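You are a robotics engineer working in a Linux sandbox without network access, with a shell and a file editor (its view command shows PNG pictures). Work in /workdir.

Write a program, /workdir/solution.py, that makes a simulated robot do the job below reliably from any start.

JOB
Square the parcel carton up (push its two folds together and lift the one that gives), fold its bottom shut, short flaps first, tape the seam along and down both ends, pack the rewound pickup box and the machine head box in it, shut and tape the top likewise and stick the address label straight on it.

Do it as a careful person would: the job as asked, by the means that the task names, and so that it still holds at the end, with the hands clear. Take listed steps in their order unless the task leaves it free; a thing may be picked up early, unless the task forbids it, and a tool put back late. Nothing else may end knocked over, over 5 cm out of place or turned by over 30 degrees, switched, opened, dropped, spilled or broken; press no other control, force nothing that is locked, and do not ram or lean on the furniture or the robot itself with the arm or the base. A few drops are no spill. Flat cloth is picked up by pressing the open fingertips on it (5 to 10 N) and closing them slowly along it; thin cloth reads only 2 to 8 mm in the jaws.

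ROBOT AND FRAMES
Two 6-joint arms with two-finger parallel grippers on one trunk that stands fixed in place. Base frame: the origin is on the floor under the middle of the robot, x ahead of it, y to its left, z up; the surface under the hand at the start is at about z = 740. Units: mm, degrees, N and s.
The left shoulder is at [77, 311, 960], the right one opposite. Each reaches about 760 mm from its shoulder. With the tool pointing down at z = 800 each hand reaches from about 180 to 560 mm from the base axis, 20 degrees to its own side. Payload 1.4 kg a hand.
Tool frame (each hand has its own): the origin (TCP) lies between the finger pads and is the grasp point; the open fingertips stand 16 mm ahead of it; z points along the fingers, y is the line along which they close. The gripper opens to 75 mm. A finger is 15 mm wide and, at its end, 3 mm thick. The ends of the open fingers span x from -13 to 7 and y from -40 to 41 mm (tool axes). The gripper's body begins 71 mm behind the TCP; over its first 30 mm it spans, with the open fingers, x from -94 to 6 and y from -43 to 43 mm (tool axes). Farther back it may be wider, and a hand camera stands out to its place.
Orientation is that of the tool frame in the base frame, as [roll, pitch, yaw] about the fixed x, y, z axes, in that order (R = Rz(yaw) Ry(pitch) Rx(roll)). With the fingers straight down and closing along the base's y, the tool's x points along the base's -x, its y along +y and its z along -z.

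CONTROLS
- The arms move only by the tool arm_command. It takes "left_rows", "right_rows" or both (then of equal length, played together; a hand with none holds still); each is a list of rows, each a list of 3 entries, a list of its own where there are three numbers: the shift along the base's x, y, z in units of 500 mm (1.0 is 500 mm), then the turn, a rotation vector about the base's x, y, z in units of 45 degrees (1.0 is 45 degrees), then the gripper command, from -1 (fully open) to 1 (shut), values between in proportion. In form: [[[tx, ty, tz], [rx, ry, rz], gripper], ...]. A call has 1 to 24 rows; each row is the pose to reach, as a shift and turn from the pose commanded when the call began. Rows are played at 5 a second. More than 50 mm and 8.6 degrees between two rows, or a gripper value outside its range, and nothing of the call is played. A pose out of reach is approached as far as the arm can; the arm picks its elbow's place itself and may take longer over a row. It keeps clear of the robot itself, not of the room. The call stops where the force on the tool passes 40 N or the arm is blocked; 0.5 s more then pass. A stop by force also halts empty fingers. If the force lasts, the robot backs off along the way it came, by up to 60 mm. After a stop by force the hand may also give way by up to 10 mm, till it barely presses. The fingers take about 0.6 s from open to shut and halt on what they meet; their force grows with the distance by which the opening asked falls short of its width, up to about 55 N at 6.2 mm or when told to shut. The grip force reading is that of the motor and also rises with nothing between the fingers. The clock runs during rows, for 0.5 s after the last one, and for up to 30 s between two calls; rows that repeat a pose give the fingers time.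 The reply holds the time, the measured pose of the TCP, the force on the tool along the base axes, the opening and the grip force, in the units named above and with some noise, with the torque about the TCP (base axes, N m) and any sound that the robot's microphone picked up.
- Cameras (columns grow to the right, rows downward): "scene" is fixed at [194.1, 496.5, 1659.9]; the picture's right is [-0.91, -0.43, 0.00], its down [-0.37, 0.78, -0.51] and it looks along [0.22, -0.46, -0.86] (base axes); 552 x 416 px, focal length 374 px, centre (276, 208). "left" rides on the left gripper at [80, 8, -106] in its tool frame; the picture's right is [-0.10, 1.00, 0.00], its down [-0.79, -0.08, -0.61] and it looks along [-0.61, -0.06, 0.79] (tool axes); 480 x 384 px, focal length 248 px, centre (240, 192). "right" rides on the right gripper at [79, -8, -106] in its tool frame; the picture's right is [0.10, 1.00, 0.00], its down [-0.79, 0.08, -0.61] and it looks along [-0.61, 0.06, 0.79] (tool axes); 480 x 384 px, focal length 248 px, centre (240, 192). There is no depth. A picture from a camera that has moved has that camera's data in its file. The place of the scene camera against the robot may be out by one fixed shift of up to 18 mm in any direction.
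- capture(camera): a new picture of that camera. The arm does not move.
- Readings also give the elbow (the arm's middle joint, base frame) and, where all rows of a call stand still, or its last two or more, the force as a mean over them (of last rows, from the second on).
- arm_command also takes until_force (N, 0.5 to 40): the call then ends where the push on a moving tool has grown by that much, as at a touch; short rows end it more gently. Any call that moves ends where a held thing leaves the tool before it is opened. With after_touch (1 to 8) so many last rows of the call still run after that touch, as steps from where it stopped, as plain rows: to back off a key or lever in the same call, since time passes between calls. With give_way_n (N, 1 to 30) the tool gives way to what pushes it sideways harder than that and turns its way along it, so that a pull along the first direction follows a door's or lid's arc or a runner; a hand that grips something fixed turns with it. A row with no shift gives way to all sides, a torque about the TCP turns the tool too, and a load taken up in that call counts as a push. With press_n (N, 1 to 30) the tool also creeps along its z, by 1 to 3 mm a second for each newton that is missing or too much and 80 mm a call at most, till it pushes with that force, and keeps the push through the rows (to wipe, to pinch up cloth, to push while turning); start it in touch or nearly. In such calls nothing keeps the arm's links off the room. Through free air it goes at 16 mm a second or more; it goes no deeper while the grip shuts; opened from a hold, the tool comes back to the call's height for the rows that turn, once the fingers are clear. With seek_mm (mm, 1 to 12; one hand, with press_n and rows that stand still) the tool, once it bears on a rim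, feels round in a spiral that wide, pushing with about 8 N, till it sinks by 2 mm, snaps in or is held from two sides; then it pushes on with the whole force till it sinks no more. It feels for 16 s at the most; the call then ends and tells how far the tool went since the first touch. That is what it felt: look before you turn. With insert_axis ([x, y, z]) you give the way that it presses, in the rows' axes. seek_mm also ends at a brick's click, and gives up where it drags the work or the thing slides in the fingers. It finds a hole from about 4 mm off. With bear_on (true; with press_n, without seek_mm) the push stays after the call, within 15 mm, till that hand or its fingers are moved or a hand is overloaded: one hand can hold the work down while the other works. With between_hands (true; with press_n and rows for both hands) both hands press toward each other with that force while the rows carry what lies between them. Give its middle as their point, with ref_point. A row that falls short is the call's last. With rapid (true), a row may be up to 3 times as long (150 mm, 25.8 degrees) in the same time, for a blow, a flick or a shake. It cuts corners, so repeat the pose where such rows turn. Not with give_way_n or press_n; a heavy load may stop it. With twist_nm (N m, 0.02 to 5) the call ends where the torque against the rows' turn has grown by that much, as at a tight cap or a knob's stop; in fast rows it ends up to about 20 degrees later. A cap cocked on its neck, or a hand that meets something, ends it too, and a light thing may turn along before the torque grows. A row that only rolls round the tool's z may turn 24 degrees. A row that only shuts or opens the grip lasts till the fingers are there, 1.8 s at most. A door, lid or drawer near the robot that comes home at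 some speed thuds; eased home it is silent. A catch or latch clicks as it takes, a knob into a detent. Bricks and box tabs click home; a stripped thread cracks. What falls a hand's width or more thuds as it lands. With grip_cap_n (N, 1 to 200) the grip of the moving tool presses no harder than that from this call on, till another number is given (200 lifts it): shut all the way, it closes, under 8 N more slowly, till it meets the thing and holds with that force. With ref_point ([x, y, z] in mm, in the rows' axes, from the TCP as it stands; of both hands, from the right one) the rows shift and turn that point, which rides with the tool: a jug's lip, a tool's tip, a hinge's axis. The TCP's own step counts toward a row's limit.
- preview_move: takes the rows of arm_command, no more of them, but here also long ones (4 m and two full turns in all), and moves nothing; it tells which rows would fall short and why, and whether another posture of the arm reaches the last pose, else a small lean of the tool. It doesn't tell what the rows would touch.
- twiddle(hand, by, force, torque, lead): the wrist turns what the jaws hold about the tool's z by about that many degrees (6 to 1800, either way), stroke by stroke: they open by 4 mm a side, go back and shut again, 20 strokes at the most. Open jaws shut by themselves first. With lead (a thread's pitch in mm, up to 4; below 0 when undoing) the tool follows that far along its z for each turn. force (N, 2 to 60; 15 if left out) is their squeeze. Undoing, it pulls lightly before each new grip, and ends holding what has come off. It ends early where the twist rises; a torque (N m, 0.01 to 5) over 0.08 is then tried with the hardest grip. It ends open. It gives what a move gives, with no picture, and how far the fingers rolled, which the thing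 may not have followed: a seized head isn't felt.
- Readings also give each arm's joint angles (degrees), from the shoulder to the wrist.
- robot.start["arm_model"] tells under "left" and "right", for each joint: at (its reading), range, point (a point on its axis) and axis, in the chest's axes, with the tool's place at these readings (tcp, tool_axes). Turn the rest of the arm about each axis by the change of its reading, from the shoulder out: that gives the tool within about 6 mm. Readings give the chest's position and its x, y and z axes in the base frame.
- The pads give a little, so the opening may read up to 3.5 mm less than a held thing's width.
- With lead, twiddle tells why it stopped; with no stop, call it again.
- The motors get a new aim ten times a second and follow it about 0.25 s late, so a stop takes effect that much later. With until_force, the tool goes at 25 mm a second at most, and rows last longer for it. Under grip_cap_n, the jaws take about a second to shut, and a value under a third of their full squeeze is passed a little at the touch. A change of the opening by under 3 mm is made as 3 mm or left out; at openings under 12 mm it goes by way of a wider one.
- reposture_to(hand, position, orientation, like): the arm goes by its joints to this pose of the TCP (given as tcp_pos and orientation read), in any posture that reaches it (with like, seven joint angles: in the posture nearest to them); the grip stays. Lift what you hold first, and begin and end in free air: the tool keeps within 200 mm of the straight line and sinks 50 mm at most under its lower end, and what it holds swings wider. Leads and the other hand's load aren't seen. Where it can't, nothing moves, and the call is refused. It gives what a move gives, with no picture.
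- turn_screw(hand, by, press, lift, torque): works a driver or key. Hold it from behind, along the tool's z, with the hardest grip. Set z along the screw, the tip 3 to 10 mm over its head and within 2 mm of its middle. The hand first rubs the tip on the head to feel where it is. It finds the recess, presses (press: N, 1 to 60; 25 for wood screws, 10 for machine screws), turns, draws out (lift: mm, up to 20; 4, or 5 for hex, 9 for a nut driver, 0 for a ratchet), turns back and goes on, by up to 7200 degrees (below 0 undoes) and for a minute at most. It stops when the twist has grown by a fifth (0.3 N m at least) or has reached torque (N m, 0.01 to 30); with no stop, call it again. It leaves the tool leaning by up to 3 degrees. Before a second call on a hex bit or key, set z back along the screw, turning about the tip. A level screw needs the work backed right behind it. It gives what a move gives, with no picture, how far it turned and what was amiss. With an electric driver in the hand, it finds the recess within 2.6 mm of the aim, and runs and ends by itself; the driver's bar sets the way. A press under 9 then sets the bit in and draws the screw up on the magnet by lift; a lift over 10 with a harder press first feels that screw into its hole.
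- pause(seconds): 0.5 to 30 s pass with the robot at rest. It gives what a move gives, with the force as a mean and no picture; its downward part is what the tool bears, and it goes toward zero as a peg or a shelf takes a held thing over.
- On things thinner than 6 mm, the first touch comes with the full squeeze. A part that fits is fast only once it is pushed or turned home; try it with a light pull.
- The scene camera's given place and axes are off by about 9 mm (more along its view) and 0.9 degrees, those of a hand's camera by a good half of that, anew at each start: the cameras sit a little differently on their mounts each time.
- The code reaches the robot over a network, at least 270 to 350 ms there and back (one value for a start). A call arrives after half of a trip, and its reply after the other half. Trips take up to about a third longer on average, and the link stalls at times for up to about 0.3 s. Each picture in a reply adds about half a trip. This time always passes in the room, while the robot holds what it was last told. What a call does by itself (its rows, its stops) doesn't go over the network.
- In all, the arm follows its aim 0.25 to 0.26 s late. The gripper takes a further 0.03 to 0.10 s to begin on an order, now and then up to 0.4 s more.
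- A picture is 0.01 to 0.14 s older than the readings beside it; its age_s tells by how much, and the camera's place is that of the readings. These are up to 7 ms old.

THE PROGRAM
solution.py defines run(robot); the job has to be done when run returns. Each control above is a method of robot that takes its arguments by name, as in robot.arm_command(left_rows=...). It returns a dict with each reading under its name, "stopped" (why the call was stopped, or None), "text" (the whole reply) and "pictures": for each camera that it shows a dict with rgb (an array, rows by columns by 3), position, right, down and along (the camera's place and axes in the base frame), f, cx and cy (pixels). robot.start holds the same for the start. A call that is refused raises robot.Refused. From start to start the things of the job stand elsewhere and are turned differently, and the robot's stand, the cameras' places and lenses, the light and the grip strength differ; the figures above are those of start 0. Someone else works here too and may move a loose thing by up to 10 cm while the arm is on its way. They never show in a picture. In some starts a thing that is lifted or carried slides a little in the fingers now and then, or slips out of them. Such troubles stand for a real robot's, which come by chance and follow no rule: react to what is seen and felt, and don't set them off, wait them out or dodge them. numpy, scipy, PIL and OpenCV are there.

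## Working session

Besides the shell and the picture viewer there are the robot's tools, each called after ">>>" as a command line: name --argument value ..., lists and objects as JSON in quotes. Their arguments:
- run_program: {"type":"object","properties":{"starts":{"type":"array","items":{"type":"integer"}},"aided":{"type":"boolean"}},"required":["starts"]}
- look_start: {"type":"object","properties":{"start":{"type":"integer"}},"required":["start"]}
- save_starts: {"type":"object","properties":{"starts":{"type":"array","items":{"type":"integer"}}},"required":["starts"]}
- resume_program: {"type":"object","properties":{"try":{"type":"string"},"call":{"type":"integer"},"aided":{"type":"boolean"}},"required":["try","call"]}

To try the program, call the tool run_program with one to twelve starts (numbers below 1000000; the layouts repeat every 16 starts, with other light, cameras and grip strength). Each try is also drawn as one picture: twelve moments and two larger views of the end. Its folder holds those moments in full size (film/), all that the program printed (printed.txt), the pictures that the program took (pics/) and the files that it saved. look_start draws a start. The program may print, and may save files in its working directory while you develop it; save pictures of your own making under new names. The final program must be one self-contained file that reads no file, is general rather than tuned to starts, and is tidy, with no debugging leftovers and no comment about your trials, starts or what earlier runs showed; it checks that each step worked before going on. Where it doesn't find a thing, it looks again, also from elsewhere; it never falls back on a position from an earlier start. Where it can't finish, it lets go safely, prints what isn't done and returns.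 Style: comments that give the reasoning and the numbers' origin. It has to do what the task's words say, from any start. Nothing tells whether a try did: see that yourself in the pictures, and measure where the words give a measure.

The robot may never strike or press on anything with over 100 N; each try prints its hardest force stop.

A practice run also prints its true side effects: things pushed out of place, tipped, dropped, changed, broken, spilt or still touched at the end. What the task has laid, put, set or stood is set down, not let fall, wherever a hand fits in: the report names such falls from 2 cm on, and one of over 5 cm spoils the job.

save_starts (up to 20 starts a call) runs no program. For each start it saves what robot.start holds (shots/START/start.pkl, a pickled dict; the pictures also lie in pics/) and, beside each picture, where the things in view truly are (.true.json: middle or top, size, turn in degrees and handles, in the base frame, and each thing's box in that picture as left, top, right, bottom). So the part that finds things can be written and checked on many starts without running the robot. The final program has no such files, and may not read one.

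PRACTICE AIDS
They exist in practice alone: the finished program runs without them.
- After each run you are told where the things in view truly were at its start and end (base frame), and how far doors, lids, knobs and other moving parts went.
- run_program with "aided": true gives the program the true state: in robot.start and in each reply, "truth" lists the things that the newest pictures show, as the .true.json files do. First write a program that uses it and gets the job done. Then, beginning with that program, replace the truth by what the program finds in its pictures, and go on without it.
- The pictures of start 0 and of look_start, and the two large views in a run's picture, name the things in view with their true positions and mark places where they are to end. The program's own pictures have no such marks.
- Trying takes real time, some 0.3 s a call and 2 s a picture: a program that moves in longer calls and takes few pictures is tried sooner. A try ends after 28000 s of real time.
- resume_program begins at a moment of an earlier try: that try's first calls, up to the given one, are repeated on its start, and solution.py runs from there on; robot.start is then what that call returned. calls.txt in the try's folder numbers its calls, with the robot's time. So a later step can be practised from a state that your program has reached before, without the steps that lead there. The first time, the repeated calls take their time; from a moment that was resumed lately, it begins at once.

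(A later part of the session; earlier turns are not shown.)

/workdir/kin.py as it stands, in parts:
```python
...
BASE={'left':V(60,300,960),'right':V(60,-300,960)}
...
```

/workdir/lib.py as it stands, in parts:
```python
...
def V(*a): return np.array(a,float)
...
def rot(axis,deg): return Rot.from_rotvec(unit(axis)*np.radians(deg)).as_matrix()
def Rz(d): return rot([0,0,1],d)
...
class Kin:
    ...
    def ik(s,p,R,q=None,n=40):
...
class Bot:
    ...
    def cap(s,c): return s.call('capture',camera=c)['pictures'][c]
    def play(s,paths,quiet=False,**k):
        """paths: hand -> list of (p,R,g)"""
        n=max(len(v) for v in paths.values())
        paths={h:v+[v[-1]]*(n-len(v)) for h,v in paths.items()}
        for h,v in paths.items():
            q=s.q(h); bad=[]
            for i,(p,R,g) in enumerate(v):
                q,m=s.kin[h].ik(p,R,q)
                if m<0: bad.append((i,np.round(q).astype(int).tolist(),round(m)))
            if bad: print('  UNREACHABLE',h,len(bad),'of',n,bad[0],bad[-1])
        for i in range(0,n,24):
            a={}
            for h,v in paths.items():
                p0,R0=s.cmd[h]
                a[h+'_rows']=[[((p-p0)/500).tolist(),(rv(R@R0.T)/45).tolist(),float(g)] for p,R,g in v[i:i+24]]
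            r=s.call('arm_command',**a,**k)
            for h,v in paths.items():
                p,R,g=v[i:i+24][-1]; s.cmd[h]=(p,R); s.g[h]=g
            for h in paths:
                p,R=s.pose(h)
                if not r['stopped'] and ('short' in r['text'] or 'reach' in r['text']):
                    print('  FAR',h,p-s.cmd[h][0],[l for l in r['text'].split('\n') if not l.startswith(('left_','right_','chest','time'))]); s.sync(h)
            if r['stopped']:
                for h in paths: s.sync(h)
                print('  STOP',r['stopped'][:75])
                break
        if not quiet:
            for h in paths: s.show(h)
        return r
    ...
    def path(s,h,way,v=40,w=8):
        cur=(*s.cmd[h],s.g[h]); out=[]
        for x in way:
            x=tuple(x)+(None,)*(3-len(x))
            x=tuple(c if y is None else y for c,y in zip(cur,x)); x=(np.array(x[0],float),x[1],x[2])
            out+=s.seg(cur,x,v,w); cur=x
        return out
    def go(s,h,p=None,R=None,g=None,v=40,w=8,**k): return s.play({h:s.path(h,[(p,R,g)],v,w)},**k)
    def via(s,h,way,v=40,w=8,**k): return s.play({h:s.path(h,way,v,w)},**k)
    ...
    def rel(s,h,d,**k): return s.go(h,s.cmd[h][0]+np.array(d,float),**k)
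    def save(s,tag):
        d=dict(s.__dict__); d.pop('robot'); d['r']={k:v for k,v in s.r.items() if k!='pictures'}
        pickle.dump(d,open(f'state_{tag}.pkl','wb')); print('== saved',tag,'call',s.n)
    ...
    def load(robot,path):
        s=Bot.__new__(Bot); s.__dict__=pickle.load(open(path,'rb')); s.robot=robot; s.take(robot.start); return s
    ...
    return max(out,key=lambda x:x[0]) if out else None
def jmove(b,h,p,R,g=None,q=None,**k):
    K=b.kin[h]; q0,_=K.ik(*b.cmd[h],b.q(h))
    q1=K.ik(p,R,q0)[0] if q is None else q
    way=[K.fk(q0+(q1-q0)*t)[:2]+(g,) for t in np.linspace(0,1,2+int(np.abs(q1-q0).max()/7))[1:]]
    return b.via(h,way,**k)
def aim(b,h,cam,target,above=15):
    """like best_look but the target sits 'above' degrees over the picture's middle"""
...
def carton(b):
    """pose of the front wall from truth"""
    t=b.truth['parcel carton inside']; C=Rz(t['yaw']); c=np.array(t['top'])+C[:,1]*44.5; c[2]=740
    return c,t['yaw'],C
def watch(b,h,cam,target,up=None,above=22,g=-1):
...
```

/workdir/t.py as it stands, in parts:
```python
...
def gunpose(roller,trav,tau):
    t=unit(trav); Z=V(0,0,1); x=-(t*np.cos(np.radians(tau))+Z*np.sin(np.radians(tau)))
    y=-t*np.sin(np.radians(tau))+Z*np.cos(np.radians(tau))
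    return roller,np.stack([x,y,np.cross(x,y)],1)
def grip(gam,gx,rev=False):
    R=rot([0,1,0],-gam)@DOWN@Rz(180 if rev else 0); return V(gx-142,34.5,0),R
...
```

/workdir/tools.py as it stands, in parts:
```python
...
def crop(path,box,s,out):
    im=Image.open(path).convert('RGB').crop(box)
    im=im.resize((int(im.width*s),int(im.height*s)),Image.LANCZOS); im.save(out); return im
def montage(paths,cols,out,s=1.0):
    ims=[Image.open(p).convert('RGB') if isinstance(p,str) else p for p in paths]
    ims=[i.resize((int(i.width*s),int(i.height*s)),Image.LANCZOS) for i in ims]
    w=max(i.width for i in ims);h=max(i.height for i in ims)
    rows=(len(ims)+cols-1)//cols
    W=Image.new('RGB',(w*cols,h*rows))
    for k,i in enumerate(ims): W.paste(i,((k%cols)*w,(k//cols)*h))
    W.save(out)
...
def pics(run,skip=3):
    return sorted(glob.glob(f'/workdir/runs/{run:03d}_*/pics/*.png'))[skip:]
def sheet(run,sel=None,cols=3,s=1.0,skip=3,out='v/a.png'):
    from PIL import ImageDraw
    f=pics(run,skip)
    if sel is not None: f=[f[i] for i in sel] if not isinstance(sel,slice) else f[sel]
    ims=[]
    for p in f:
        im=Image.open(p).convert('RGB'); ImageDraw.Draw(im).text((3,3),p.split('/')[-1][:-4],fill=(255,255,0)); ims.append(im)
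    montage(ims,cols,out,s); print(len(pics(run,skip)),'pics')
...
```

View /workdir/v/a.png

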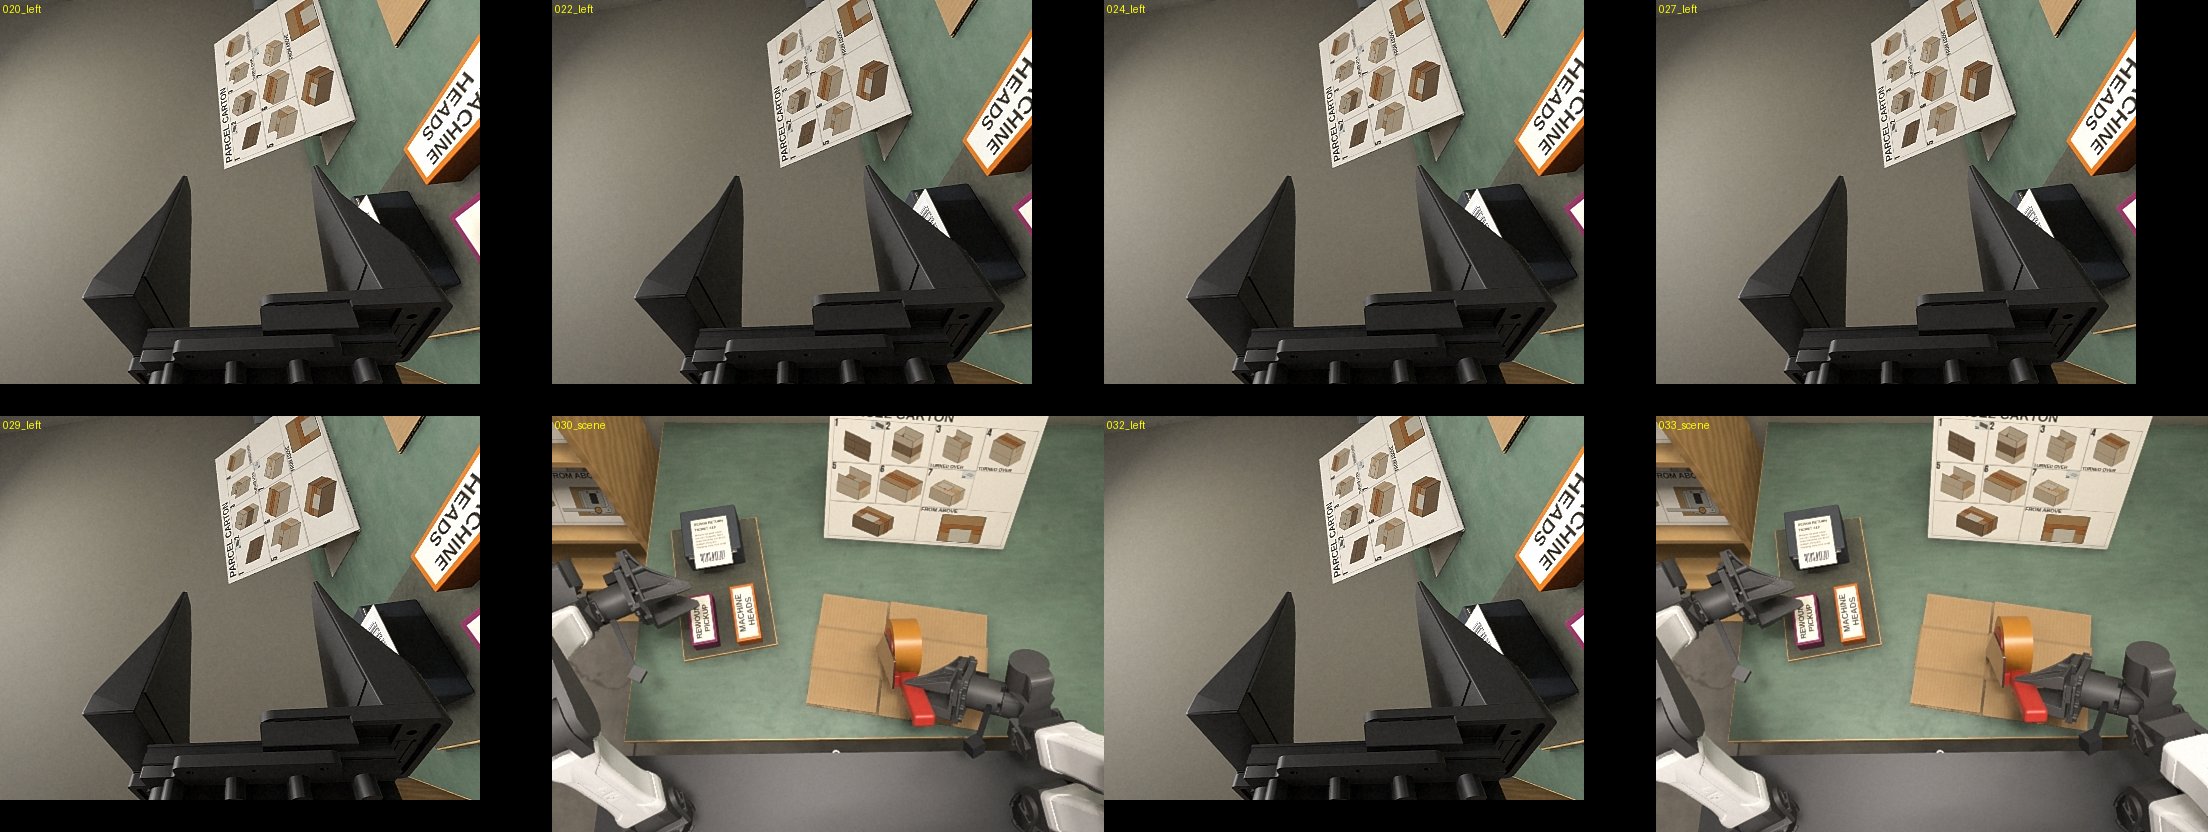

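```bash
cd /workdir && cat >> kin.py <<'E'
def fk(h,q):
    a,j2,j3,j4,b,c=np.radians(q); e=j2+j3-np.radians(13.76); P=j2+j3+j4-np.pi/2
    r=20+264*np.sin(j2)+252.2*np.sin(e)+74*np.cos(P); z=264*np.cos(j2)+252.2*np.cos(e)-74*np.sin(P)
    A=Rz(np.degrees(a)); zt=V(np.cos(b)*np.cos(P),np.sin(b),-np.cos(b)*np.sin(P))
    x0=V(-np.sin(P),0,-np.cos(P)); y0=V(-np.sin(b)*np.cos(P),np.cos(b),np.sin(b)*np.sin(P))
    xt=np.cos(c)*x0+np.sin(c)*y0; R=A@np.stack([xt,np.cross(zt,xt),zt],1)
    return BASE[h]+A@V(r,0,z)+R@V(44,0,166.3),R
E
python - <<'E'
import sys; sys.path.insert(0,'/workdir')
from kin import *
q=V(20,30,100,10,-40,70); p,R=fk('left',q); print(ik('left',p,R)[:2])
import re
s=open('/workdir/lib.py').read()
a=s.index('def jmove'); e=s.index('def aim')
s=s[:a]+'''def jmove(b,h,p,R,g=None,q=None,**k):
    from kin import ik,fk
    q0=ik(h,*b.cmd[h])[0]; q1=ik(h,p,R)[0]
    way=[fk(h,q0+(q1-q0)*t)+(g,) for t in np.linspace(0,1,2+int(np.abs(q1-q0).max()/7))[1:]]
    return b.via(h,way,**k)
'''+s[e:]
s=s.replace('''            q=s.q(h); bad=[]
            for i,(p,R,g) in enumerate(v):
                q,m=s.kin[h].ik(p,R,q)
''','''            bad=[]; from kin import ik
            for i,(p,R,g) in enumerate(v):
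                q,m,_=ik(h,p,R)
''')
open('/workdir/lib.py','w').write(s)
E
cat > solution.py <<'E'
import sys; sys.path.insert(0,'/workdir')
from lib import *
from kin import *
from t import gunpose,grip
def run(robot):
    b=Bot.load(robot,'/workdir/runs/014_start3/state_above.pkl'); Z=V(0,0,1)
    watch(b,'left',(400,80,860),(450,-100,760),up=(-1,0,0)); b.cap('left')
    def rep():
        b.cap('left'); t=b.truth['red tape gun']; print('   gun',t['centre'],t['foot_top_z'],t['handles'],b.truth['parcel carton inside']['top'],b.r['right_torque'],[l for l in b.r['text'].split('\n') if not l.startswith(('left_','right','chest','time'))], set(b.truth)-old)
    old=set(b.truth)
    b.rel('right',[15,0,-45],v=5); rep()
    b.rel('right',[0,0,-25],v=5); rep(); b.save('touch')
    b.rel('right',[-40,0,0],v=5); rep()
    b.rel('right',[-40,0,0],v=5); rep(); b.save('drag')
    b.rel('right',[0,0,100],v=5); rep()
E
```

```text
(array([ 20.,  30., 100.,  10., -40.,  70.]), np.float64(48.0))
```

>>> resume_program --try "014_start3" --call 13 --aided true

```text
start 3: the program ran to its end; ended at 42 s after 12 calls; force stops 0; side effects: tape gun is still touched; picture: runs/016_start3/film.png
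truly, at the start (base frame, mm): parcel carton middle [375.0, -42.0, 742.0], turned -99.0 degrees; rewound pickup box middle [441.0, 300.0, 772.0], turned 10.0 degrees; parcel carton inside top [331.0, -35.0, 818.0], turned -99.0 degrees; machine head box middle [458.0, 211.0, 769.0], turned 10.0 degrees; address label middle [602.0, 283.0, 827.0], turned -80.0 degrees; parcel carton front bottom flap middle [288.0, -28.0, 742.0], turned to 0.0 degrees (shut 90.0, open 0.0); parcel carton left bottom flap middle [297.0, 6.0, 748.0], turned to 0.0 degrees (shut 90.0, open 0.0); parcel carton left wall middle [381.0, -7.0, 748.0], turned to 2.0 degrees (shut 90.0, open 0.0); parcel carton back bottom flap middle [264.0, -176.0, 751.0], turned to 0.0 degrees (shut 90.0, open 0.0); parcel carton back wall middle [352.0, -190.0, 751.0], turned to 178.0 degrees (shut 90.0, open 0.0); parcel carton front top flap middle [463.0, -56.0, 742.0], turned to 0.0 degrees (shut 90.0, open 0.0); parcel carton left top flap middle [465.0, -20.0, 748.0], turned to 0.0 degrees (shut 90.0, open 0.0); parcel carton back top flap middle [439.0, -204.0, 751.0], turned to 0.0 degrees (shut 90.0, open 0.0); olive work board middle [536.0, 271.0, 746.0], turned -80.0 degrees; label feeder middle [628.0, 288.0, 789.0], turned -80.0 degrees; red tape gun middle [434.0, -450.0, 769.0], turned -22.0 degrees
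truly, at the end (base frame, mm): rewound pickup box middle [441.0, 300.0, 772.0], turned 10.0 degrees; parcel carton inside top [205.0, -42.0, 819.0], turned -97.0 degrees; machine head box middle [458.0, 211.0, 769.0], turned 10.0 degrees; address label middle [602.0, 283.0, 827.0], turned -80.0 degrees; red tape gun middle [323.0, -101.0, 944.0], turned 0.0 degrees; parcel carton left top flap middle [338.0, -23.0, 748.0], turned to 0.4 degrees (shut 90.0, open 0.0); parcel carton front top flap middle [338.0, -58.0, 742.0], turned to -0.1 degrees (shut 90.0, open 0.0); parcel carton left wall middle [254.0, -12.0, 748.0], turned to 2.0 degrees (shut 90.0, open 0.0); parcel carton back top flap middle [319.0, -207.0, 751.0], turned to 0.5 degrees (shut 90.0, open 0.0); parcel carton back wall middle [231.0, -196.0, 751.0], turned to 178.0 degrees (shut 90.0, open 0.0); parcel carton front bottom flap middle [162.0, -36.0, 742.0], turned to 0.0 degrees (shut 90.0, open 0.0); parcel carton left bottom flap middle [170.0, -2.0, 748.0], turned to 0.0 degrees (shut 90.0, open 0.0); parcel carton back bottom flap middle [143.0, -185.0, 751.0], turned to 0.0 degrees (shut 90.0, open 0.0); carton leaflet middle [738.0, -174.0, 873.0], turned -94.0 degrees; olive work board middle [536.0, 271.0, 746.0], turned -80.0 degrees; label feeder middle [628.0, 288.0, 789.0], turned -80.0 degrees
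truly, parts that move: parcel carton front bottom flap turns from 90 (shut) to 0 (open) degrees: 0 at the start, 0 to 0 on the way, 0 at the end; parcel carton left bottom flap turns from 90 (shut) to 0 (open) degrees: 0 at the start, 0 to 0 on the way, 0 at the end; parcel carton left wall turns from 90 (shut) to 0 (open) degrees: 2 at the start, 2 to 2 on the way, 2 at the end; parcel carton back bottom flap turns from 90 (shut) to 0 (open) degrees: 0 at the start, 0 to 0 on the way, 0 at the end; parcel carton back wall turns from 90 (shut) to 0 (open) degrees: 178 at the start, 178 to 178 on the way, 178 at the end; parcel carton front top flap turns from 90 (shut) to 0 (open) degrees: 0 at the start, -0.1 to 0 on the way, -0.1 at the end; parcel carton left top flap turns from 90 (shut) to 0 (open) degrees: 0 at the start, 0 to 0.4 on the way, 0.4 at the end; parcel carton back top flap turns from 90 (shut) to 0 (open) degrees: 0 at the start, 0 to 0.5 on the way, 0.5 at the end
#16 t27 r p [362.3 -96.3 921.5] err [ 0.7 -1.  -4.6] [-1.   0.4 -1.1] F [-0.9  0.5  0. ] op 21.8 q [  8  15 148 -36  35 100]
   gun [415.0, -96.0, 897.0] [747.0, 1047.0] [[334.0, -99.0, 947.0]] [331.0, -35.0, 819.0] [-0.11, -0.03, -0.09] [] set()
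#18 t30 r p [367.9 -96.7 902.3] err [ 6.3 -1.4  1.2] [-0.9 -2.6 -1. ] F [-0.1  0.1 -2.2] op 21.8 q [  8  22 149 -46  35  99]
   gun [422.0, -96.0, 881.0] [735.0, 1027.0] [[339.0, -99.0, 927.0]] [321.0, -36.0, 819.0] [-0.12, -0.27, -0.09] [] set()
== saved touch call 19
#20 t33 r p [328.1 -97.  901.1] err [ 6.5 -1.7  0. ] [-1.  -3.  -0.7] F [ 1.1  0.  -1.1] op 21.8 q [  9  18 158 -52  36  99]
   gun [383.0, -97.0, 880.0] [735.0, 1026.0] [[299.0, -100.0, 926.0]] [285.0, -38.0, 819.0] [-0.06, -0.3, 0.02] [] set()
#22 t36 r p [287.9 -96.3 901.5] err [ 6.3 -1.   0.4] [-0.8 -2.9 -0.4] F [ 2.7 -1.7 -1.9] op 21.8 q [ 10  14 167 -59  37 101]
   gun [342.0, -96.0, 880.0] [735.0, 1026.0] [[259.0, -99.0, 926.0]] [243.0, -38.0, 819.0] [-0.03, -0.24, 0.03] [] set()
== saved drag call 23
#24 t41 r p [274.8 -99.6 977.3] err [ -6.8  -4.3 -23.8] [-2.2  7.2 -1.8] F [ 0.4 -1.1 -5.8] op 21.8 q [ 11 -21 159  -8  38 103]
   gun [323.0, -101.0, 944.0] [786.0, 1101.0] [[249.0, -101.0, 1004.0]] [205.0, -42.0, 819.0] [0.0, 0.28, 0.04] [] set()
```

```bash
cd /workdir && python -c "
from tools import *
sheet(16,sel=slice(-6,None),cols=3,s=0.8,skip=0)"
```

```text
7 pics
```

View /workdir/v/a.png

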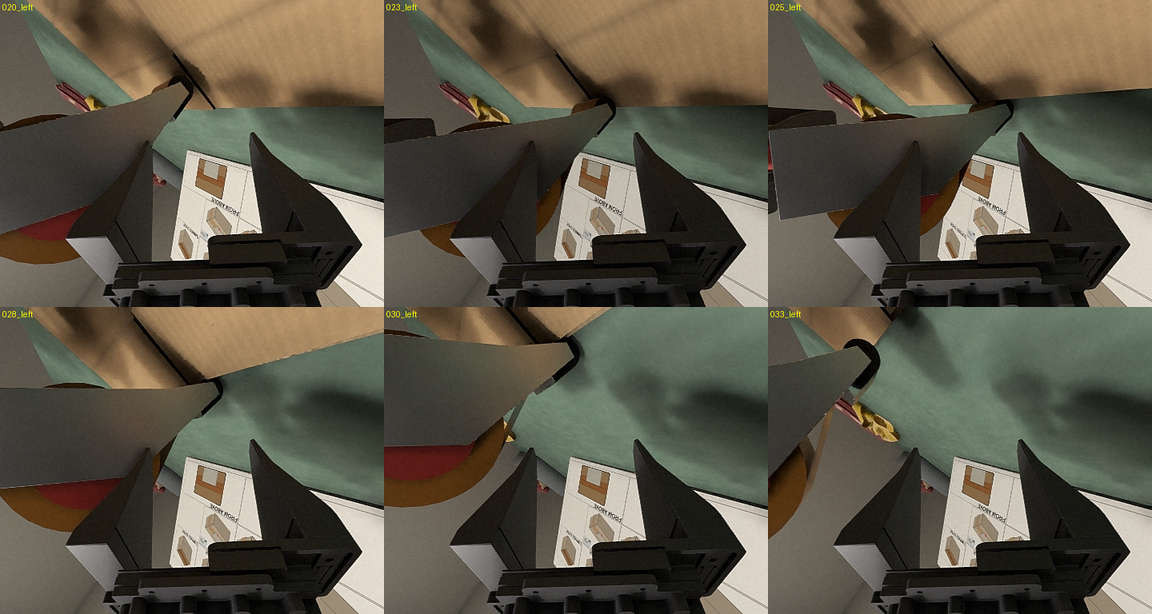

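```bash
cd /workdir && python -c "
from tools import *
f=pics(16,0)
a=[Image.open(p).convert('RGB').crop(b).rotate(180).resize((720,720),Image.LANCZOS) for p,b in [(f[-1],(0,10,180,190)),(f[-2],(110,10,290,190))]]
montage(a,2,'v/a.png')"
```

```text
(no output)
```

View /workdir/v/a.png

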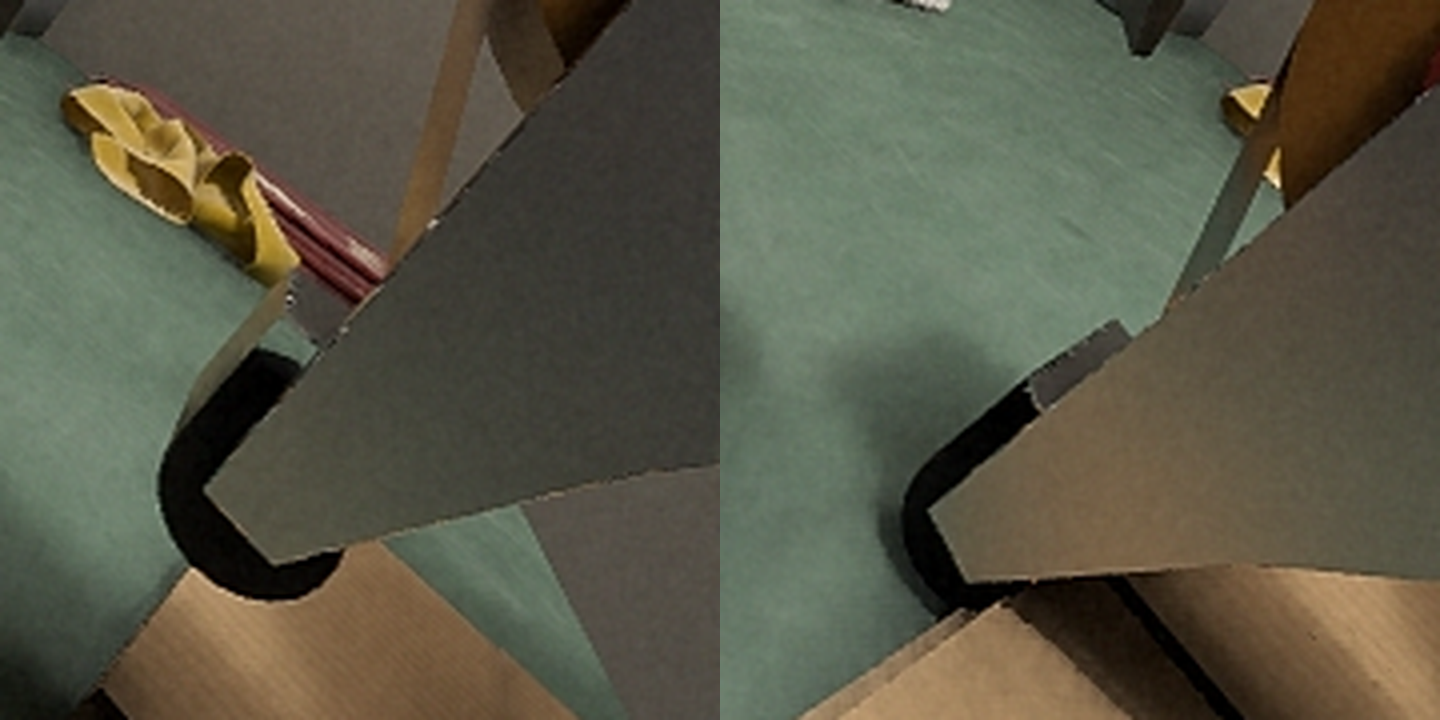

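```bash
cd /workdir && cat > solution.py <<'E'
import sys; sys.path.insert(0,'/workdir')
from lib import *
from kin import *
from t import gunpose,grip
def run(robot):
    b=Bot.load(robot,'/workdir/runs/014_start3/state_above.pkl'); Z=V(0,0,1)
    watch(b,'left',(440,80,860),(410,-100,760),up=(-1,0,0))
    def rep():
        b.cap('left'); t=b.truth['red tape gun']; print('   gun',t['centre'],t['foot_top_z'],t['handles'],b.truth['parcel carton inside']['top'],b.r['right_torque'],[l for l in b.r['text'].split('\n') if not l.startswith(('left_','right','chest','time'))], set(b.truth)-old)
    old=set(b.truth)
    b.rel('right',[-15,-20,-15],v=10)
    def press(d,a):
        p,R=b.cmd['right']; b.go('right',p+V(0,0,-d),rot([0,1,0],a)@R,v=3)
    press(25,5); rep(); press(15,5); rep(); press(12,4); rep(); b.save('touch')
    b.rel('right',[-30,0,0],v=5); rep()
    b.rel('right',[-30,0,0],v=5); rep(); b.save('drag')
    press(-90,-14); rep()
E
```

```text
(no output)
```

>>> resume_program --try "014_start3" --call 13 --aided true

```text
start 3: the program ran to its end; ended at 47 s after 15 calls; force stops 0; side effects: tape gun is still touched; picture: runs/017_start3/film.png
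truly, at the start (base frame, mm): parcel carton middle [375.0, -42.0, 742.0], turned -99.0 degrees; rewound pickup box middle [441.0, 300.0, 772.0], turned 10.0 degrees; parcel carton inside top [331.0, -35.0, 818.0], turned -99.0 degrees; machine head box middle [458.0, 211.0, 769.0], turned 10.0 degrees; address label middle [602.0, 283.0, 827.0], turned -80.0 degrees; parcel carton front bottom flap middle [288.0, -28.0, 742.0], turned to 0.0 degrees (shut 90.0, open 0.0); parcel carton left bottom flap middle [297.0, 6.0, 748.0], turned to 0.0 degrees (shut 90.0, open 0.0); parcel carton left wall middle [381.0, -7.0, 748.0], turned to 2.0 degrees (shut 90.0, open 0.0); parcel carton back bottom flap middle [264.0, -176.0, 751.0], turned to 0.0 degrees (shut 90.0, open 0.0); parcel carton back wall middle [352.0, -190.0, 751.0], turned to 178.0 degrees (shut 90.0, open 0.0); parcel carton front top flap middle [463.0, -56.0, 742.0], turned to 0.0 degrees (shut 90.0, open 0.0); parcel carton left top flap middle [465.0, -20.0, 748.0], turned to 0.0 degrees (shut 90.0, open 0.0); parcel carton back top flap middle [439.0, -204.0, 751.0], turned to 0.0 degrees (shut 90.0, open 0.0); olive work board middle [536.0, 271.0, 746.0], turned -80.0 degrees; label feeder middle [628.0, 288.0, 789.0], turned -80.0 degrees; red tape gun middle [434.0, -450.0, 769.0], turned -22.0 degrees
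truly, at the end (base frame, mm): rewound pickup box middle [441.0, 300.0, 772.0], turned 10.0 degrees; parcel carton inside top [331.0, -35.0, 818.0], turned -99.0 degrees; machine head box middle [458.0, 211.0, 769.0], turned 10.0 degrees; address label middle [602.0, 283.0, 827.0], turned -80.0 degrees; parcel carton left top flap middle [465.0, -20.0, 748.0], turned to 0.0 degrees (shut 90.0, open 0.0); parcel carton front top flap middle [463.0, -56.0, 742.0], turned to 0.0 degrees (shut 90.0, open 0.0); red tape gun middle [315.0, -119.0, 938.0], turned 0.0 degrees; parcel carton left wall middle [381.0, -7.0, 748.0], turned to 2.0 degrees (shut 90.0, open 0.0); parcel carton left bottom flap middle [297.0, 6.0, 748.0], turned to 0.0 degrees (shut 90.0, open 0.0); parcel carton back top flap middle [439.0, -204.0, 751.0], turned to 0.5 degrees (shut 90.0, open 0.0); parcel carton front bottom flap middle [288.0, -28.0, 742.0], turned to 0.0 degrees (shut 90.0, open 0.0); parcel carton back wall middle [352.0, -190.0, 751.0], turned to 178.0 degrees (shut 90.0, open 0.0); parcel carton back bottom flap middle [264.0, -176.0, 751.0], turned to 0.0 degrees (shut 90.0, open 0.0); carton leaflet middle [738.0, -174.0, 873.0], turned -94.0 degrees; olive work board middle [536.0, 271.0, 746.0], turned -80.0 degrees; label feeder middle [628.0, 288.0, 789.0], turned -80.0 degrees
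truly, parts that move: parcel carton front bottom flap turns from 90 (shut) to 0 (open) degrees: 0 at the start, 0 to 0 on the way, 0 at the end; parcel carton left bottom flap turns from 90 (shut) to 0 (open) degrees: 0 at the start, 0 to 0 on the way, 0 at the end; parcel carton left wall turns from 90 (shut) to 0 (open) degrees: 2 at the start, 2 to 2 on the way, 2 at the end; parcel carton back bottom flap turns from 90 (shut) to 0 (open) degrees: 0 at the start, 0 to 0 on the way, 0 at the end; parcel carton back wall turns from 90 (shut) to 0 (open) degrees: 178 at the start, 178 to 178 on the way, 178 at the end; parcel carton front top flap turns from 90 (shut) to 0 (open) degrees: 0 at the start, 0 to 0 on the way, 0 at the end; parcel carton left top flap turns from 90 (shut) to 0 (open) degrees: 0 at the start, 0 to 0 on the way, 0 at the end; parcel carton back top flap turns from 90 (shut) to 0 (open) degrees: 0 at the start, 0 to 0.6 on the way, 0.5 at the end
#15 t25 r p [ 327.  -115.7  937.2] err [ -4.6  -0.4 -18.9] [-2.   6.7 -2.2] F [-0.8  1.8 -2.6] op 21.8 q [  4   2 153 -20  34  97]
#16 t28 r p [ 333.2 -115.3  930. ] err [ 1.6 -0.  -1.1] [-0.8 -1.1 -0.5] F [-0.4  0.3  0.5] op 21.8 q [  4   7 153 -26  32  95]
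   gun [383.0, -114.0, 901.0] [747.0, 1056.0] [[306.0, -118.0, 956.0]] [331.0, -35.0, 819.0] [-0.12, -0.1, -0.06] [] set()
#18 t30 r p [ 338.2 -114.   927.6] err [ 6.6  1.3 11.5] [ 0.2 -6.9  1.2] F [-1.1  0.8  3.4] op 21.8 q [  4  10 151 -27  30  94]
   gun [389.0, -111.0, 900.0] [747.0, 1054.0] [[311.0, -118.0, 954.0]] [331.0, -35.0, 819.0] [-0.14, -0.37, -0.09] [] set()
#20 t32 r p [ 341.9 -113.7  926. ] err [10.3  1.6 21.9] [  1.2 -11.    2.2] F [-2.1 -0.2  6.2] op 21.8 q [  4  12 149 -27  28  94]
   gun [393.0, -109.0, 900.0] [746.0, 1053.0] [[315.0, -118.0, 953.0]] [331.0, -35.0, 818.0] [-0.17, -0.66, -0.1] [] set()
== saved touch call 21
#22 t35 r p [ 314.1 -114.5  924.7] err [12.5  0.8 20.6] [  1.1 -11.9   2.2] F [ 2.1 -0.3  2.4] op 21.8 q [  4   8 156 -31  29  94]
   gun [366.0, -111.0, 899.0] [747.0, 1051.0] [[287.0, -119.0, 951.0]] [331.0, -35.0, 818.0] [0.0, -0.82, -0.03] [] set()
#24 t38 r p [ 285.1 -113.3  924.6] err [13.5  2.  20.5] [  1.  -12.    2.1] F [ 0.8 -0.1  1.6] op 21.8 q [  5   3 163 -34  29  95]
   gun [337.0, -109.0, 899.0] [747.0, 1051.0] [[258.0, -118.0, 950.0]] [331.0, -35.0, 818.0] [0.0, -0.83, -0.06] [] set()
== saved drag call 25
#27 t46 r p [ 267.  -118.2  971.5] err [ -4.6  -2.9 -22.6] [-2.   7.  -2.1] F [-0.3 -0.6 -5.5] op 21.8 q [  5 -23 161  -3  34  98]
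   gun [315.0, -119.0, 938.0] [781.0, 1095.0] [[241.0, -119.0, 998.0]] [331.0, -35.0, 818.0] [0.03, 0.29, 0.0] [] set()
```

```bash
cd /workdir && python -c "
from tools import *
sheet(17,sel=slice(-6,None),cols=3,s=0.8,skip=0)"
```

```text
7 pics
```

View /workdir/v/a.png

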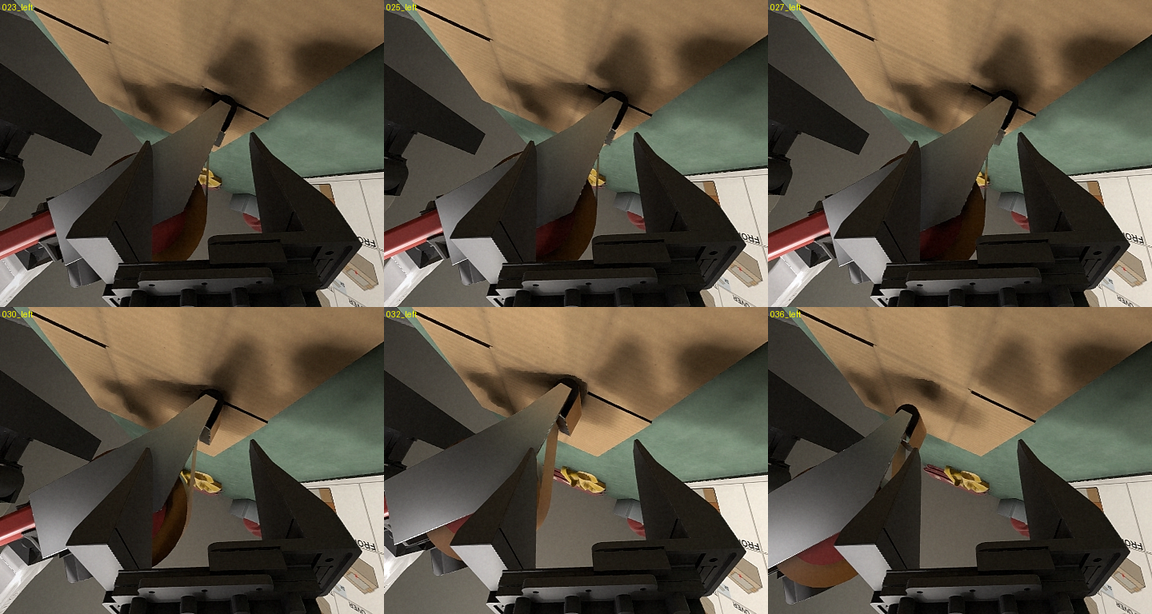

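```bash
cd /workdir && cat > solution.py <<'E'
import sys; sys.path.insert(0,'/workdir')
from lib import *
from kin import *
from t import gunpose,grip
def run(robot):
    b=Bot.load(robot,'/workdir/runs/014_start3/state_above.pkl'); Z=V(0,0,1)
    watch(b,'left',(430,170,880),(380,-10,760),up=(-1,0,0))
    def rep():
        b.cap('left'); t=b.truth['red tape gun']; print('   gun',t['centre'],t['foot_top_z'],t['handles'],b.truth['parcel carton inside']['top'],b.r['right_torque'],[l for l in b.r['text'].split('\n') if not l.startswith(('left_','right','chest','time'))], set(b.truth)-old)
    old=set(b.truth)
    p,R=b.cmd['right']; b.go('right',p+V(-50,100,0),Rz(-5)@R,v=20)
    b.rel('right',[0,0,-15],v=10)
    def press(d,a):
        p,R=b.cmd['right']; b.go('right',p+V(0,0,-d),rot([0,1,0],a)@R,v=3)
    press(40,10); rep(); b.save('touch')
    b.rel('right',[-30,5,0],v=5); rep()
    b.rel('right',[-30,5,0],v=5); rep(); b.save('drag')
    press(-80,-10); rep()
E
```

```text
(no output)
```

>>> resume_program --try "014_start3" --call 13 --aided true

```text
start 3: the program ran to its end; ended at 42 s after 12 calls; force stops 0; side effects: tape gun is still touched; picture: runs/018_start3/film.png
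truly, at the start (base frame, mm): parcel carton middle [375.0, -42.0, 742.0], turned -99.0 degrees; rewound pickup box middle [441.0, 300.0, 772.0], turned 10.0 degrees; parcel carton inside top [331.0, -35.0, 818.0], turned -99.0 degrees; machine head box middle [458.0, 211.0, 769.0], turned 10.0 degrees; address label middle [602.0, 283.0, 827.0], turned -80.0 degrees; parcel carton front bottom flap middle [288.0, -28.0, 742.0], turned to 0.0 degrees (shut 90.0, open 0.0); parcel carton left bottom flap middle [297.0, 6.0, 748.0], turned to 0.0 degrees (shut 90.0, open 0.0); parcel carton left wall middle [381.0, -7.0, 748.0], turned to 2.0 degrees (shut 90.0, open 0.0); parcel carton back bottom flap middle [264.0, -176.0, 751.0], turned to 0.0 degrees (shut 90.0, open 0.0); parcel carton back wall middle [352.0, -190.0, 751.0], turned to 178.0 degrees (shut 90.0, open 0.0); parcel carton front top flap middle [463.0, -56.0, 742.0], turned to 0.0 degrees (shut 90.0, open 0.0); parcel carton left top flap middle [465.0, -20.0, 748.0], turned to 0.0 degrees (shut 90.0, open 0.0); parcel carton back top flap middle [439.0, -204.0, 751.0], turned to 0.0 degrees (shut 90.0, open 0.0); olive work board middle [536.0, 271.0, 746.0], turned -80.0 degrees; label feeder middle [628.0, 288.0, 789.0], turned -80.0 degrees; red tape gun middle [434.0, -450.0, 769.0], turned -22.0 degrees
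truly, at the end (base frame, mm): parcel carton middle [375.0, -42.0, 742.0], turned -99.0 degrees; rewound pickup box middle [441.0, 300.0, 772.0], turned 10.0 degrees; parcel carton inside top [331.0, -35.0, 818.0], turned -99.0 degrees; machine head box middle [458.0, 211.0, 769.0], turned 10.0 degrees; address label middle [602.0, 283.0, 827.0], turned -80.0 degrees; red tape gun middle [323.0, -24.0, 961.0], turned -5.0 degrees; parcel carton left top flap middle [465.0, -20.0, 748.0], turned to 0.0 degrees (shut 90.0, open 0.0); parcel carton left wall middle [381.0, -7.0, 748.0], turned to 2.0 degrees (shut 90.0, open 0.0); parcel carton front top flap middle [463.0, -56.0, 742.0], turned to 0.0 degrees (shut 90.0, open 0.0); parcel carton left bottom flap middle [297.0, 6.0, 748.0], turned to 0.0 degrees (shut 90.0, open 0.0); parcel carton front bottom flap middle [288.0, -28.0, 742.0], turned to 0.0 degrees (shut 90.0, open 0.0); parcel carton back wall middle [352.0, -190.0, 751.0], turned to 178.0 degrees (shut 90.0, open 0.0); parcel carton back top flap middle [439.0, -204.0, 751.0], turned to 0.0 degrees (shut 90.0, open 0.0); olive work board middle [536.0, 271.0, 746.0], turned -80.0 degrees; parcel carton back bottom flap middle [264.0, -176.0, 751.0], turned to 0.0 degrees (shut 90.0, open 0.0); label feeder middle [628.0, 288.0, 789.0], turned -80.0 degrees
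truly, parts that move: parcel carton front bottom flap turns from 90 (shut) to 0 (open) degrees: 0 at the start, 0 to 0 on the way, 0 at the end; parcel carton left bottom flap turns from 90 (shut) to 0 (open) degrees: 0 at the start, 0 to 0 on the way, 0 at the end; parcel carton left wall turns from 90 (shut) to 0 (open) degrees: 2 at the start, 2 to 2 on the way, 2 at the end; parcel carton back bottom flap turns from 90 (shut) to 0 (open) degrees: 0 at the start, 0 to 0 on the way, 0 at the end; parcel carton back wall turns from 90 (shut) to 0 (open) degrees: 178 at the start, 178 to 178 on the way, 178 at the end; parcel carton front top flap turns from 90 (shut) to 0 (open) degrees: 0 at the start, 0 to 0 on the way, 0 at the end; parcel carton left top flap turns from 90 (shut) to 0 (open) degrees: 0 at the start, 0 to 0 on the way, 0 at the end; parcel carton back top flap turns from 90 (shut) to 0 (open) degrees: 0 at the start, 0 to 0 on the way, 0 at the end
end (1 is at the shoulder); short by 19.0 mm and 1.0 degrees)', "right joints allow a turn about the tool's z of: [0.0, -240.0]"]
#15 t26 r p [296.8 -19.  938.3] err [0. 0. 0.] [0. 0. 0.] F [ 0.3 -0.2 -4.5] op 21.8 q [ 31   0 157 -35  58 119]
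  UNREACHABLE right 2 of 2 (0, [31, 2, 158, -38, 32, 119], -1) (1, [31, 4, 158, -41, 32, 119], -1)
#16 t28 r p [299.6 -17.4 932.3] err [2.8 1.6 9. ] [ 1.  -1.8 -0.1] F [ 0.  -1.2 -1.2] op 21.8 q [ 31   3 158 -42  58 119]
  UNREACHABLE right 14 of 14 (0, [31, 5, 158, -42, 32, 119], -1) (13, [30, 15, 157, -45, 35, 123], -5)
  FAR right [ 4.3  2.4 46.7] ['right hand out of reach, approached as far as the arm can: row 4 (row 4: joint 6 at its end (1 is at the shoulder); short by 3.0 mm and 1.0 degrees)', "right joints allow a turn about the tool's z of: [0.0, -240.0]"]
#17 t29 r p [301.1 -16.6 930. ] err [0. 0. 0.] [0. 0. 0.] F [-0.7 -0.6 -0.9] op 21.8 q [ 30   5 158 -45  57 118]
   gun [349.0, -19.0, 901.0] [745.0, 1056.0] [[273.0, -16.0, 957.0]] [331.0, -35.0, 818.0] [-0.01, 0.08, -0.01] [] set()
== saved touch call 18
  UNREACHABLE right 7 of 7 (0, [31, 5, 159, -45, 32, 118], 0) (6, [36, 1, 163, -47, 28, 121], -3)
  FAR right [17.8 -5.1 -1.1] ['right hand out of reach, approached as far as the arm can: row 5 (row 5: joint 6 at its end (1 is at the shoulder); short by 6.0 mm and 1.0 degrees)', "right joints allow a turn about the tool's z of: [0.0, -240.0]"]
#19 t32 r p [288.9 -16.7 928.9] err [0. 0. 0.] [0. 0. 0.] F [ 1.9  0.7 -2.4] op 21.8 q [ 32   4 160 -45  58 118]
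   gun [338.0, -20.0, 900.0] [745.0, 1055.0] [[261.0, -17.0, 956.0]] [331.0, -35.0, 818.0] [-0.03, 0.03, 0.05] [] set()
  UNREACHABLE right 7 of 7 (0, [32, 3, 161, -46, 31, 118], 0) (6, [37, 0, 165, -48, 27, 121], -3)
  FAR right [16.5 -5.   0.2] ['right hand out of reach, approached as far as the arm can: row 4 (row 4: joint 6 at its end (1 is at the shoulder); short by 6.0 mm and 1.0 degrees)', "right joints allow a turn about the tool's z of: [0.0, -240.0]"]
#21 t34 r p [275.4 -16.7 929.1] err [0. 0. 0.] [0. 0. 0.] F [ 0.9  0.8 -2.4] op 21.8 q [ 34   1 162 -44  60 118]
   gun [326.0, -20.0, 900.0] [745.0, 1055.0] [[249.0, -17.0, 956.0]] [331.0, -35.0, 818.0] [-0.03, 0.05, 0.05] [] set()
== saved drag call 22
#24 t41 r p [271.4 -20.7 986.4] err [ -4.   -4.  -22.7] [-2.5  5.1 -0.2] F [-1.3  0.3 -5.2] op 21.8 q [ 34 -18 156 -20  63 113]
   gun [323.0, -24.0, 961.0] [810.0, 1112.0] [[242.0, -19.0, 1010.0]] [331.0, -35.0, 818.0] [0.02, 0.3, -0.01] [] set()
```

```bash
cd /workdir && python -c "
from tools import *
sheet(18,sel=slice(-4,None),cols=2,s=1,skip=0)"
```

```text
5 pics
```

View /workdir/v/a.png

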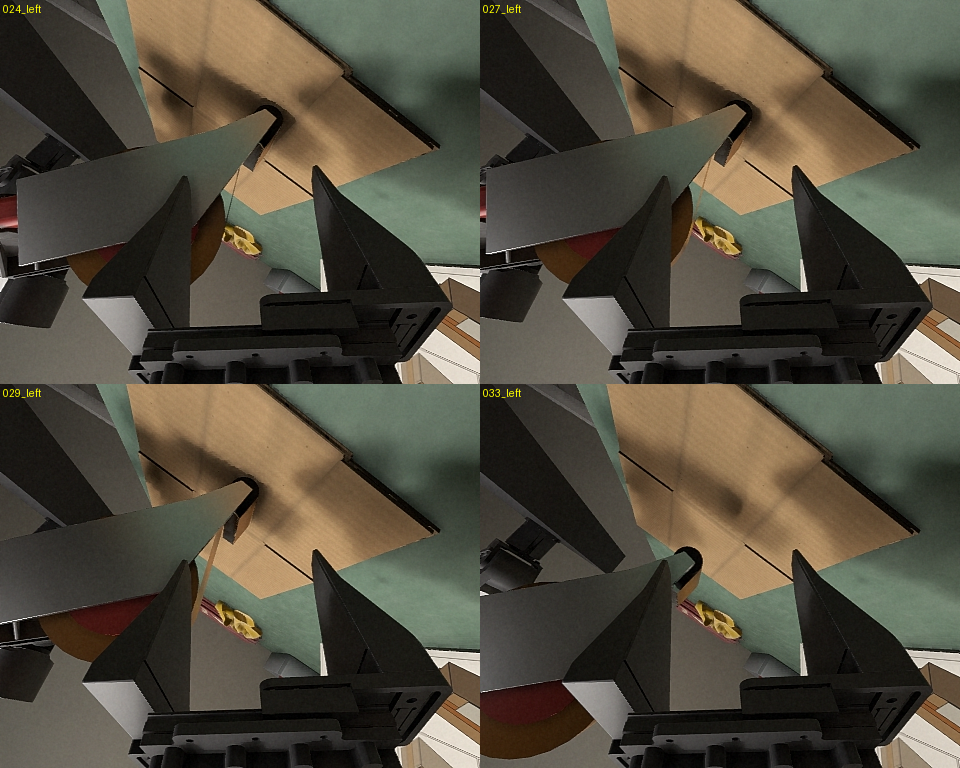

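```bash
cd /workdir && cat > t2.py <<'E'
from t import *
import itertools
def key(az,top,t0=78,t1=45,gam=0,gx=-60,rev=False):
    t=Rz(az)@V(1,0,0); P=[];RR=[]
    for s,z,tau in[(-121,-35,t0),(-121,11,t0-10),(0,11,55),(121,11,t1),(121,-35,t1),(121,-35,t1-12)]:
        o,G=gunpose(t*s+V(0,0,top+z),t,tau); g,R=grip(gam,gx,rev); P.append(o+G@g); RR.append(G@R)
    return np.array(P),np.array(RR)
cs=np.array([(x,y,0) for x in range(320,521,40) for y in range(-320,121,40)],float)
if __name__=='__main__':
 for rev in(False,True):
  for top in (845,917):
   for gam in(0,15,30,45,60):
    row=[]
    for az in range(120,241,15):
        P,RR=key(az,top,gam=gam,rev=rev,gx=-55)
        q,m,L=ik('right',P[None]+cs[:,None],np.broadcast_to(RR,(len(cs),)+RR.shape)); m=m.min(1); i=m.argmax()
        row.append(f"{az}:{m[i]:.0f}@{cs[i,0]:.0f},{cs[i,1]:.0f}({(m>8).sum()})")
    print('rev' if rev else 'def',top,gam,' '.join(row))
E
python t2.py
```

```text
def 845 0 120:-50@320,-120(0) 135:-50@320,0(0) 150:-50@320,-80(0) 165:-50@480,-240(0) 180:-50@320,40(0) 195:-50@320,80(0) 210:-50@320,80(0) 225:-110@520,-320(0) 240:-107@520,-320(0)
def 845 15 120:-23@400,-320(0) 135:-14@320,-320(0) 150:1@400,-320(0) 165:2@400,-240(0) 180:9@400,-160(1) 195:7@360,-80(0) 210:7@320,0(0) 225:-32@320,40(0) 240:-57@320,40(0)
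def 845 30 120:-21@320,-320(0) 135:-10@320,-280(0) 150:-2@320,-240(0) 165:9@440,-280(1) 180:5@440,-200(0) 195:7@400,-80(0) 210:5@320,0(0) 225:-20@320,40(0) 240:-37@320,0(0)
def 845 45 120:-28@320,-320(0) 135:-11@320,-320(0) 150:-4@520,-280(0) 165:4@440,-280(0) 180:9@440,-200(1) 195:8@400,-120(0) 210:4@320,0(0) 225:-13@320,0(0) 240:-27@320,0(0)
def 845 60 120:-35@400,-320(0) 135:-12@320,-320(0) 150:-7@520,-320(0) 165:-6@480,-320(0) 180:1@440,-240(0) 195:-4@400,-160(0) 210:1@360,-40(0) 225:-5@320,-40(0) 240:-18@320,-120(0)
def 917 0 120:-50@320,-320(0) 135:-50@320,0(0) 150:-50@320,-240(0) 165:-50@480,-240(0) 180:-50@320,-120(0) 195:-50@320,-40(0) 210:-50@320,80(0) 225:-102@480,-320(0) 240:-100@440,-240(0)
def 917 15 120:-23@400,-320(0) 135:-11@480,-320(0) 150:3@440,-320(0) 165:6@440,-240(0) 180:2@440,-120(0) 195:3@360,-40(0) 210:0@320,40(0) 225:-41@320,40(0) 240:-64@320,40(0)
def 917 30 120:-21@320,-320(0) 135:-10@320,-280(0) 150:6@480,-320(0) 165:10@440,-240(1) 180:6@440,-120(0) 195:5@360,0(0) 210:-4@320,40(0) 225:-28@320,0(0) 240:-48@320,0(0)
def 917 45 120:-28@320,-320(0) 135:-16@320,-280(0) 150:2@480,-320(0) 165:-1@480,-200(0) 180:-1@440,-80(0) 195:-3@360,0(0) 210:-8@320,40(0) 225:-24@320,0(0) 240:-34@320,-40(0)
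def 917 60 120:-35@400,-320(0) 135:-16@360,-320(0) 150:-17@520,-280(0) 165:-12@480,-240(0) 180:-11@440,-160(0) 195:-12@400,-80(0) 210:-12@320,0(0) 225:-21@320,-40(0) 240:-28@320,-40(0)
rev 845 0 120:37@520,0(43) 135:41@480,120(37) 150:27@520,120(24) 165:15@520,120(9) 180:5@480,120(0) 195:-2@440,120(0) 210:-4@400,120(0) 225:-105@480,-320(0) 240:-101@480,-160(0)
rev 845 15 120:40@520,-160(60) 135:46@520,0(58) 150:47@440,120(44) 165:35@360,120(28) 180:25@320,120(10) 195:5@320,120(0) 210:-6@320,120(0) 225:-41@320,120(0) 240:-61@320,40(0)
rev 845 30 120:36@520,-280(47) 135:39@520,-160(63) 150:41@480,-40(58) 165:41@400,80(32) 180:30@320,120(13) 195:14@320,120(1) 210:-3@320,80(0) 225:-27@320,80(0) 240:-44@320,40(0)
rev 845 45 120:30@520,-320(30) 135:30@480,-280(49) 150:28@440,0(54) 165:31@400,0(36) 180:26@360,0(14) 195:16@320,40(3) 210:2@320,40(0) 225:-26@320,80(0) 240:-40@320,0(0)
rev 845 60 120:26@440,-320(13) 135:26@440,-320(21) 150:26@400,-240(25) 165:26@400,-120(26) 180:21@360,-40(11) 195:11@320,0(2) 210:-0@320,0(0) 225:-15@320,40(0) 240:-32@320,-80(0)
rev 917 0 120:47@520,0(62) 135:47@520,80(55) 150:39@480,120(43) 165:31@320,120(29) 180:23@320,120(10) 195:10@400,120(2) 210:3@320,120(0) 225:-97@480,-320(0) 240:-93@360,-320(0)
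rev 917 15 120:43@520,-200(59) 135:49@520,-80(70) 150:48@440,40(57) 165:42@400,80(37) 180:32@320,120(15) 195:15@320,120(3) 210:-5@320,40(0) 225:-46@320,40(0) 240:-67@320,40(0)
rev 917 30 120:36@520,-280(42) 135:35@480,-200(58) 150:35@440,0(56) 165:35@360,80(31) 180:27@320,80(14) 195:14@320,40(2) 210:-11@320,0(0) 225:-44@320,80(0) 240:-55@320,0(0)
rev 917 45 120:25@480,-280(21) 135:25@440,-280(30) 150:24@400,0(31) 165:25@360,-40(20) 180:18@320,0(6) 195:6@320,0(0) 210:-11@320,0(0) 225:-44@400,-80(0) 240:-41@320,0(0)
rev 917 60 120:12@440,-320(1) 135:12@440,-200(5) 150:13@400,-160(5) 165:13@360,-80(3) 180:10@320,-40(2) 195:-5@320,-40(0) 210:-17@320,0(0) 225:-36@320,40(0) 240:-39@360,-80(0)
```

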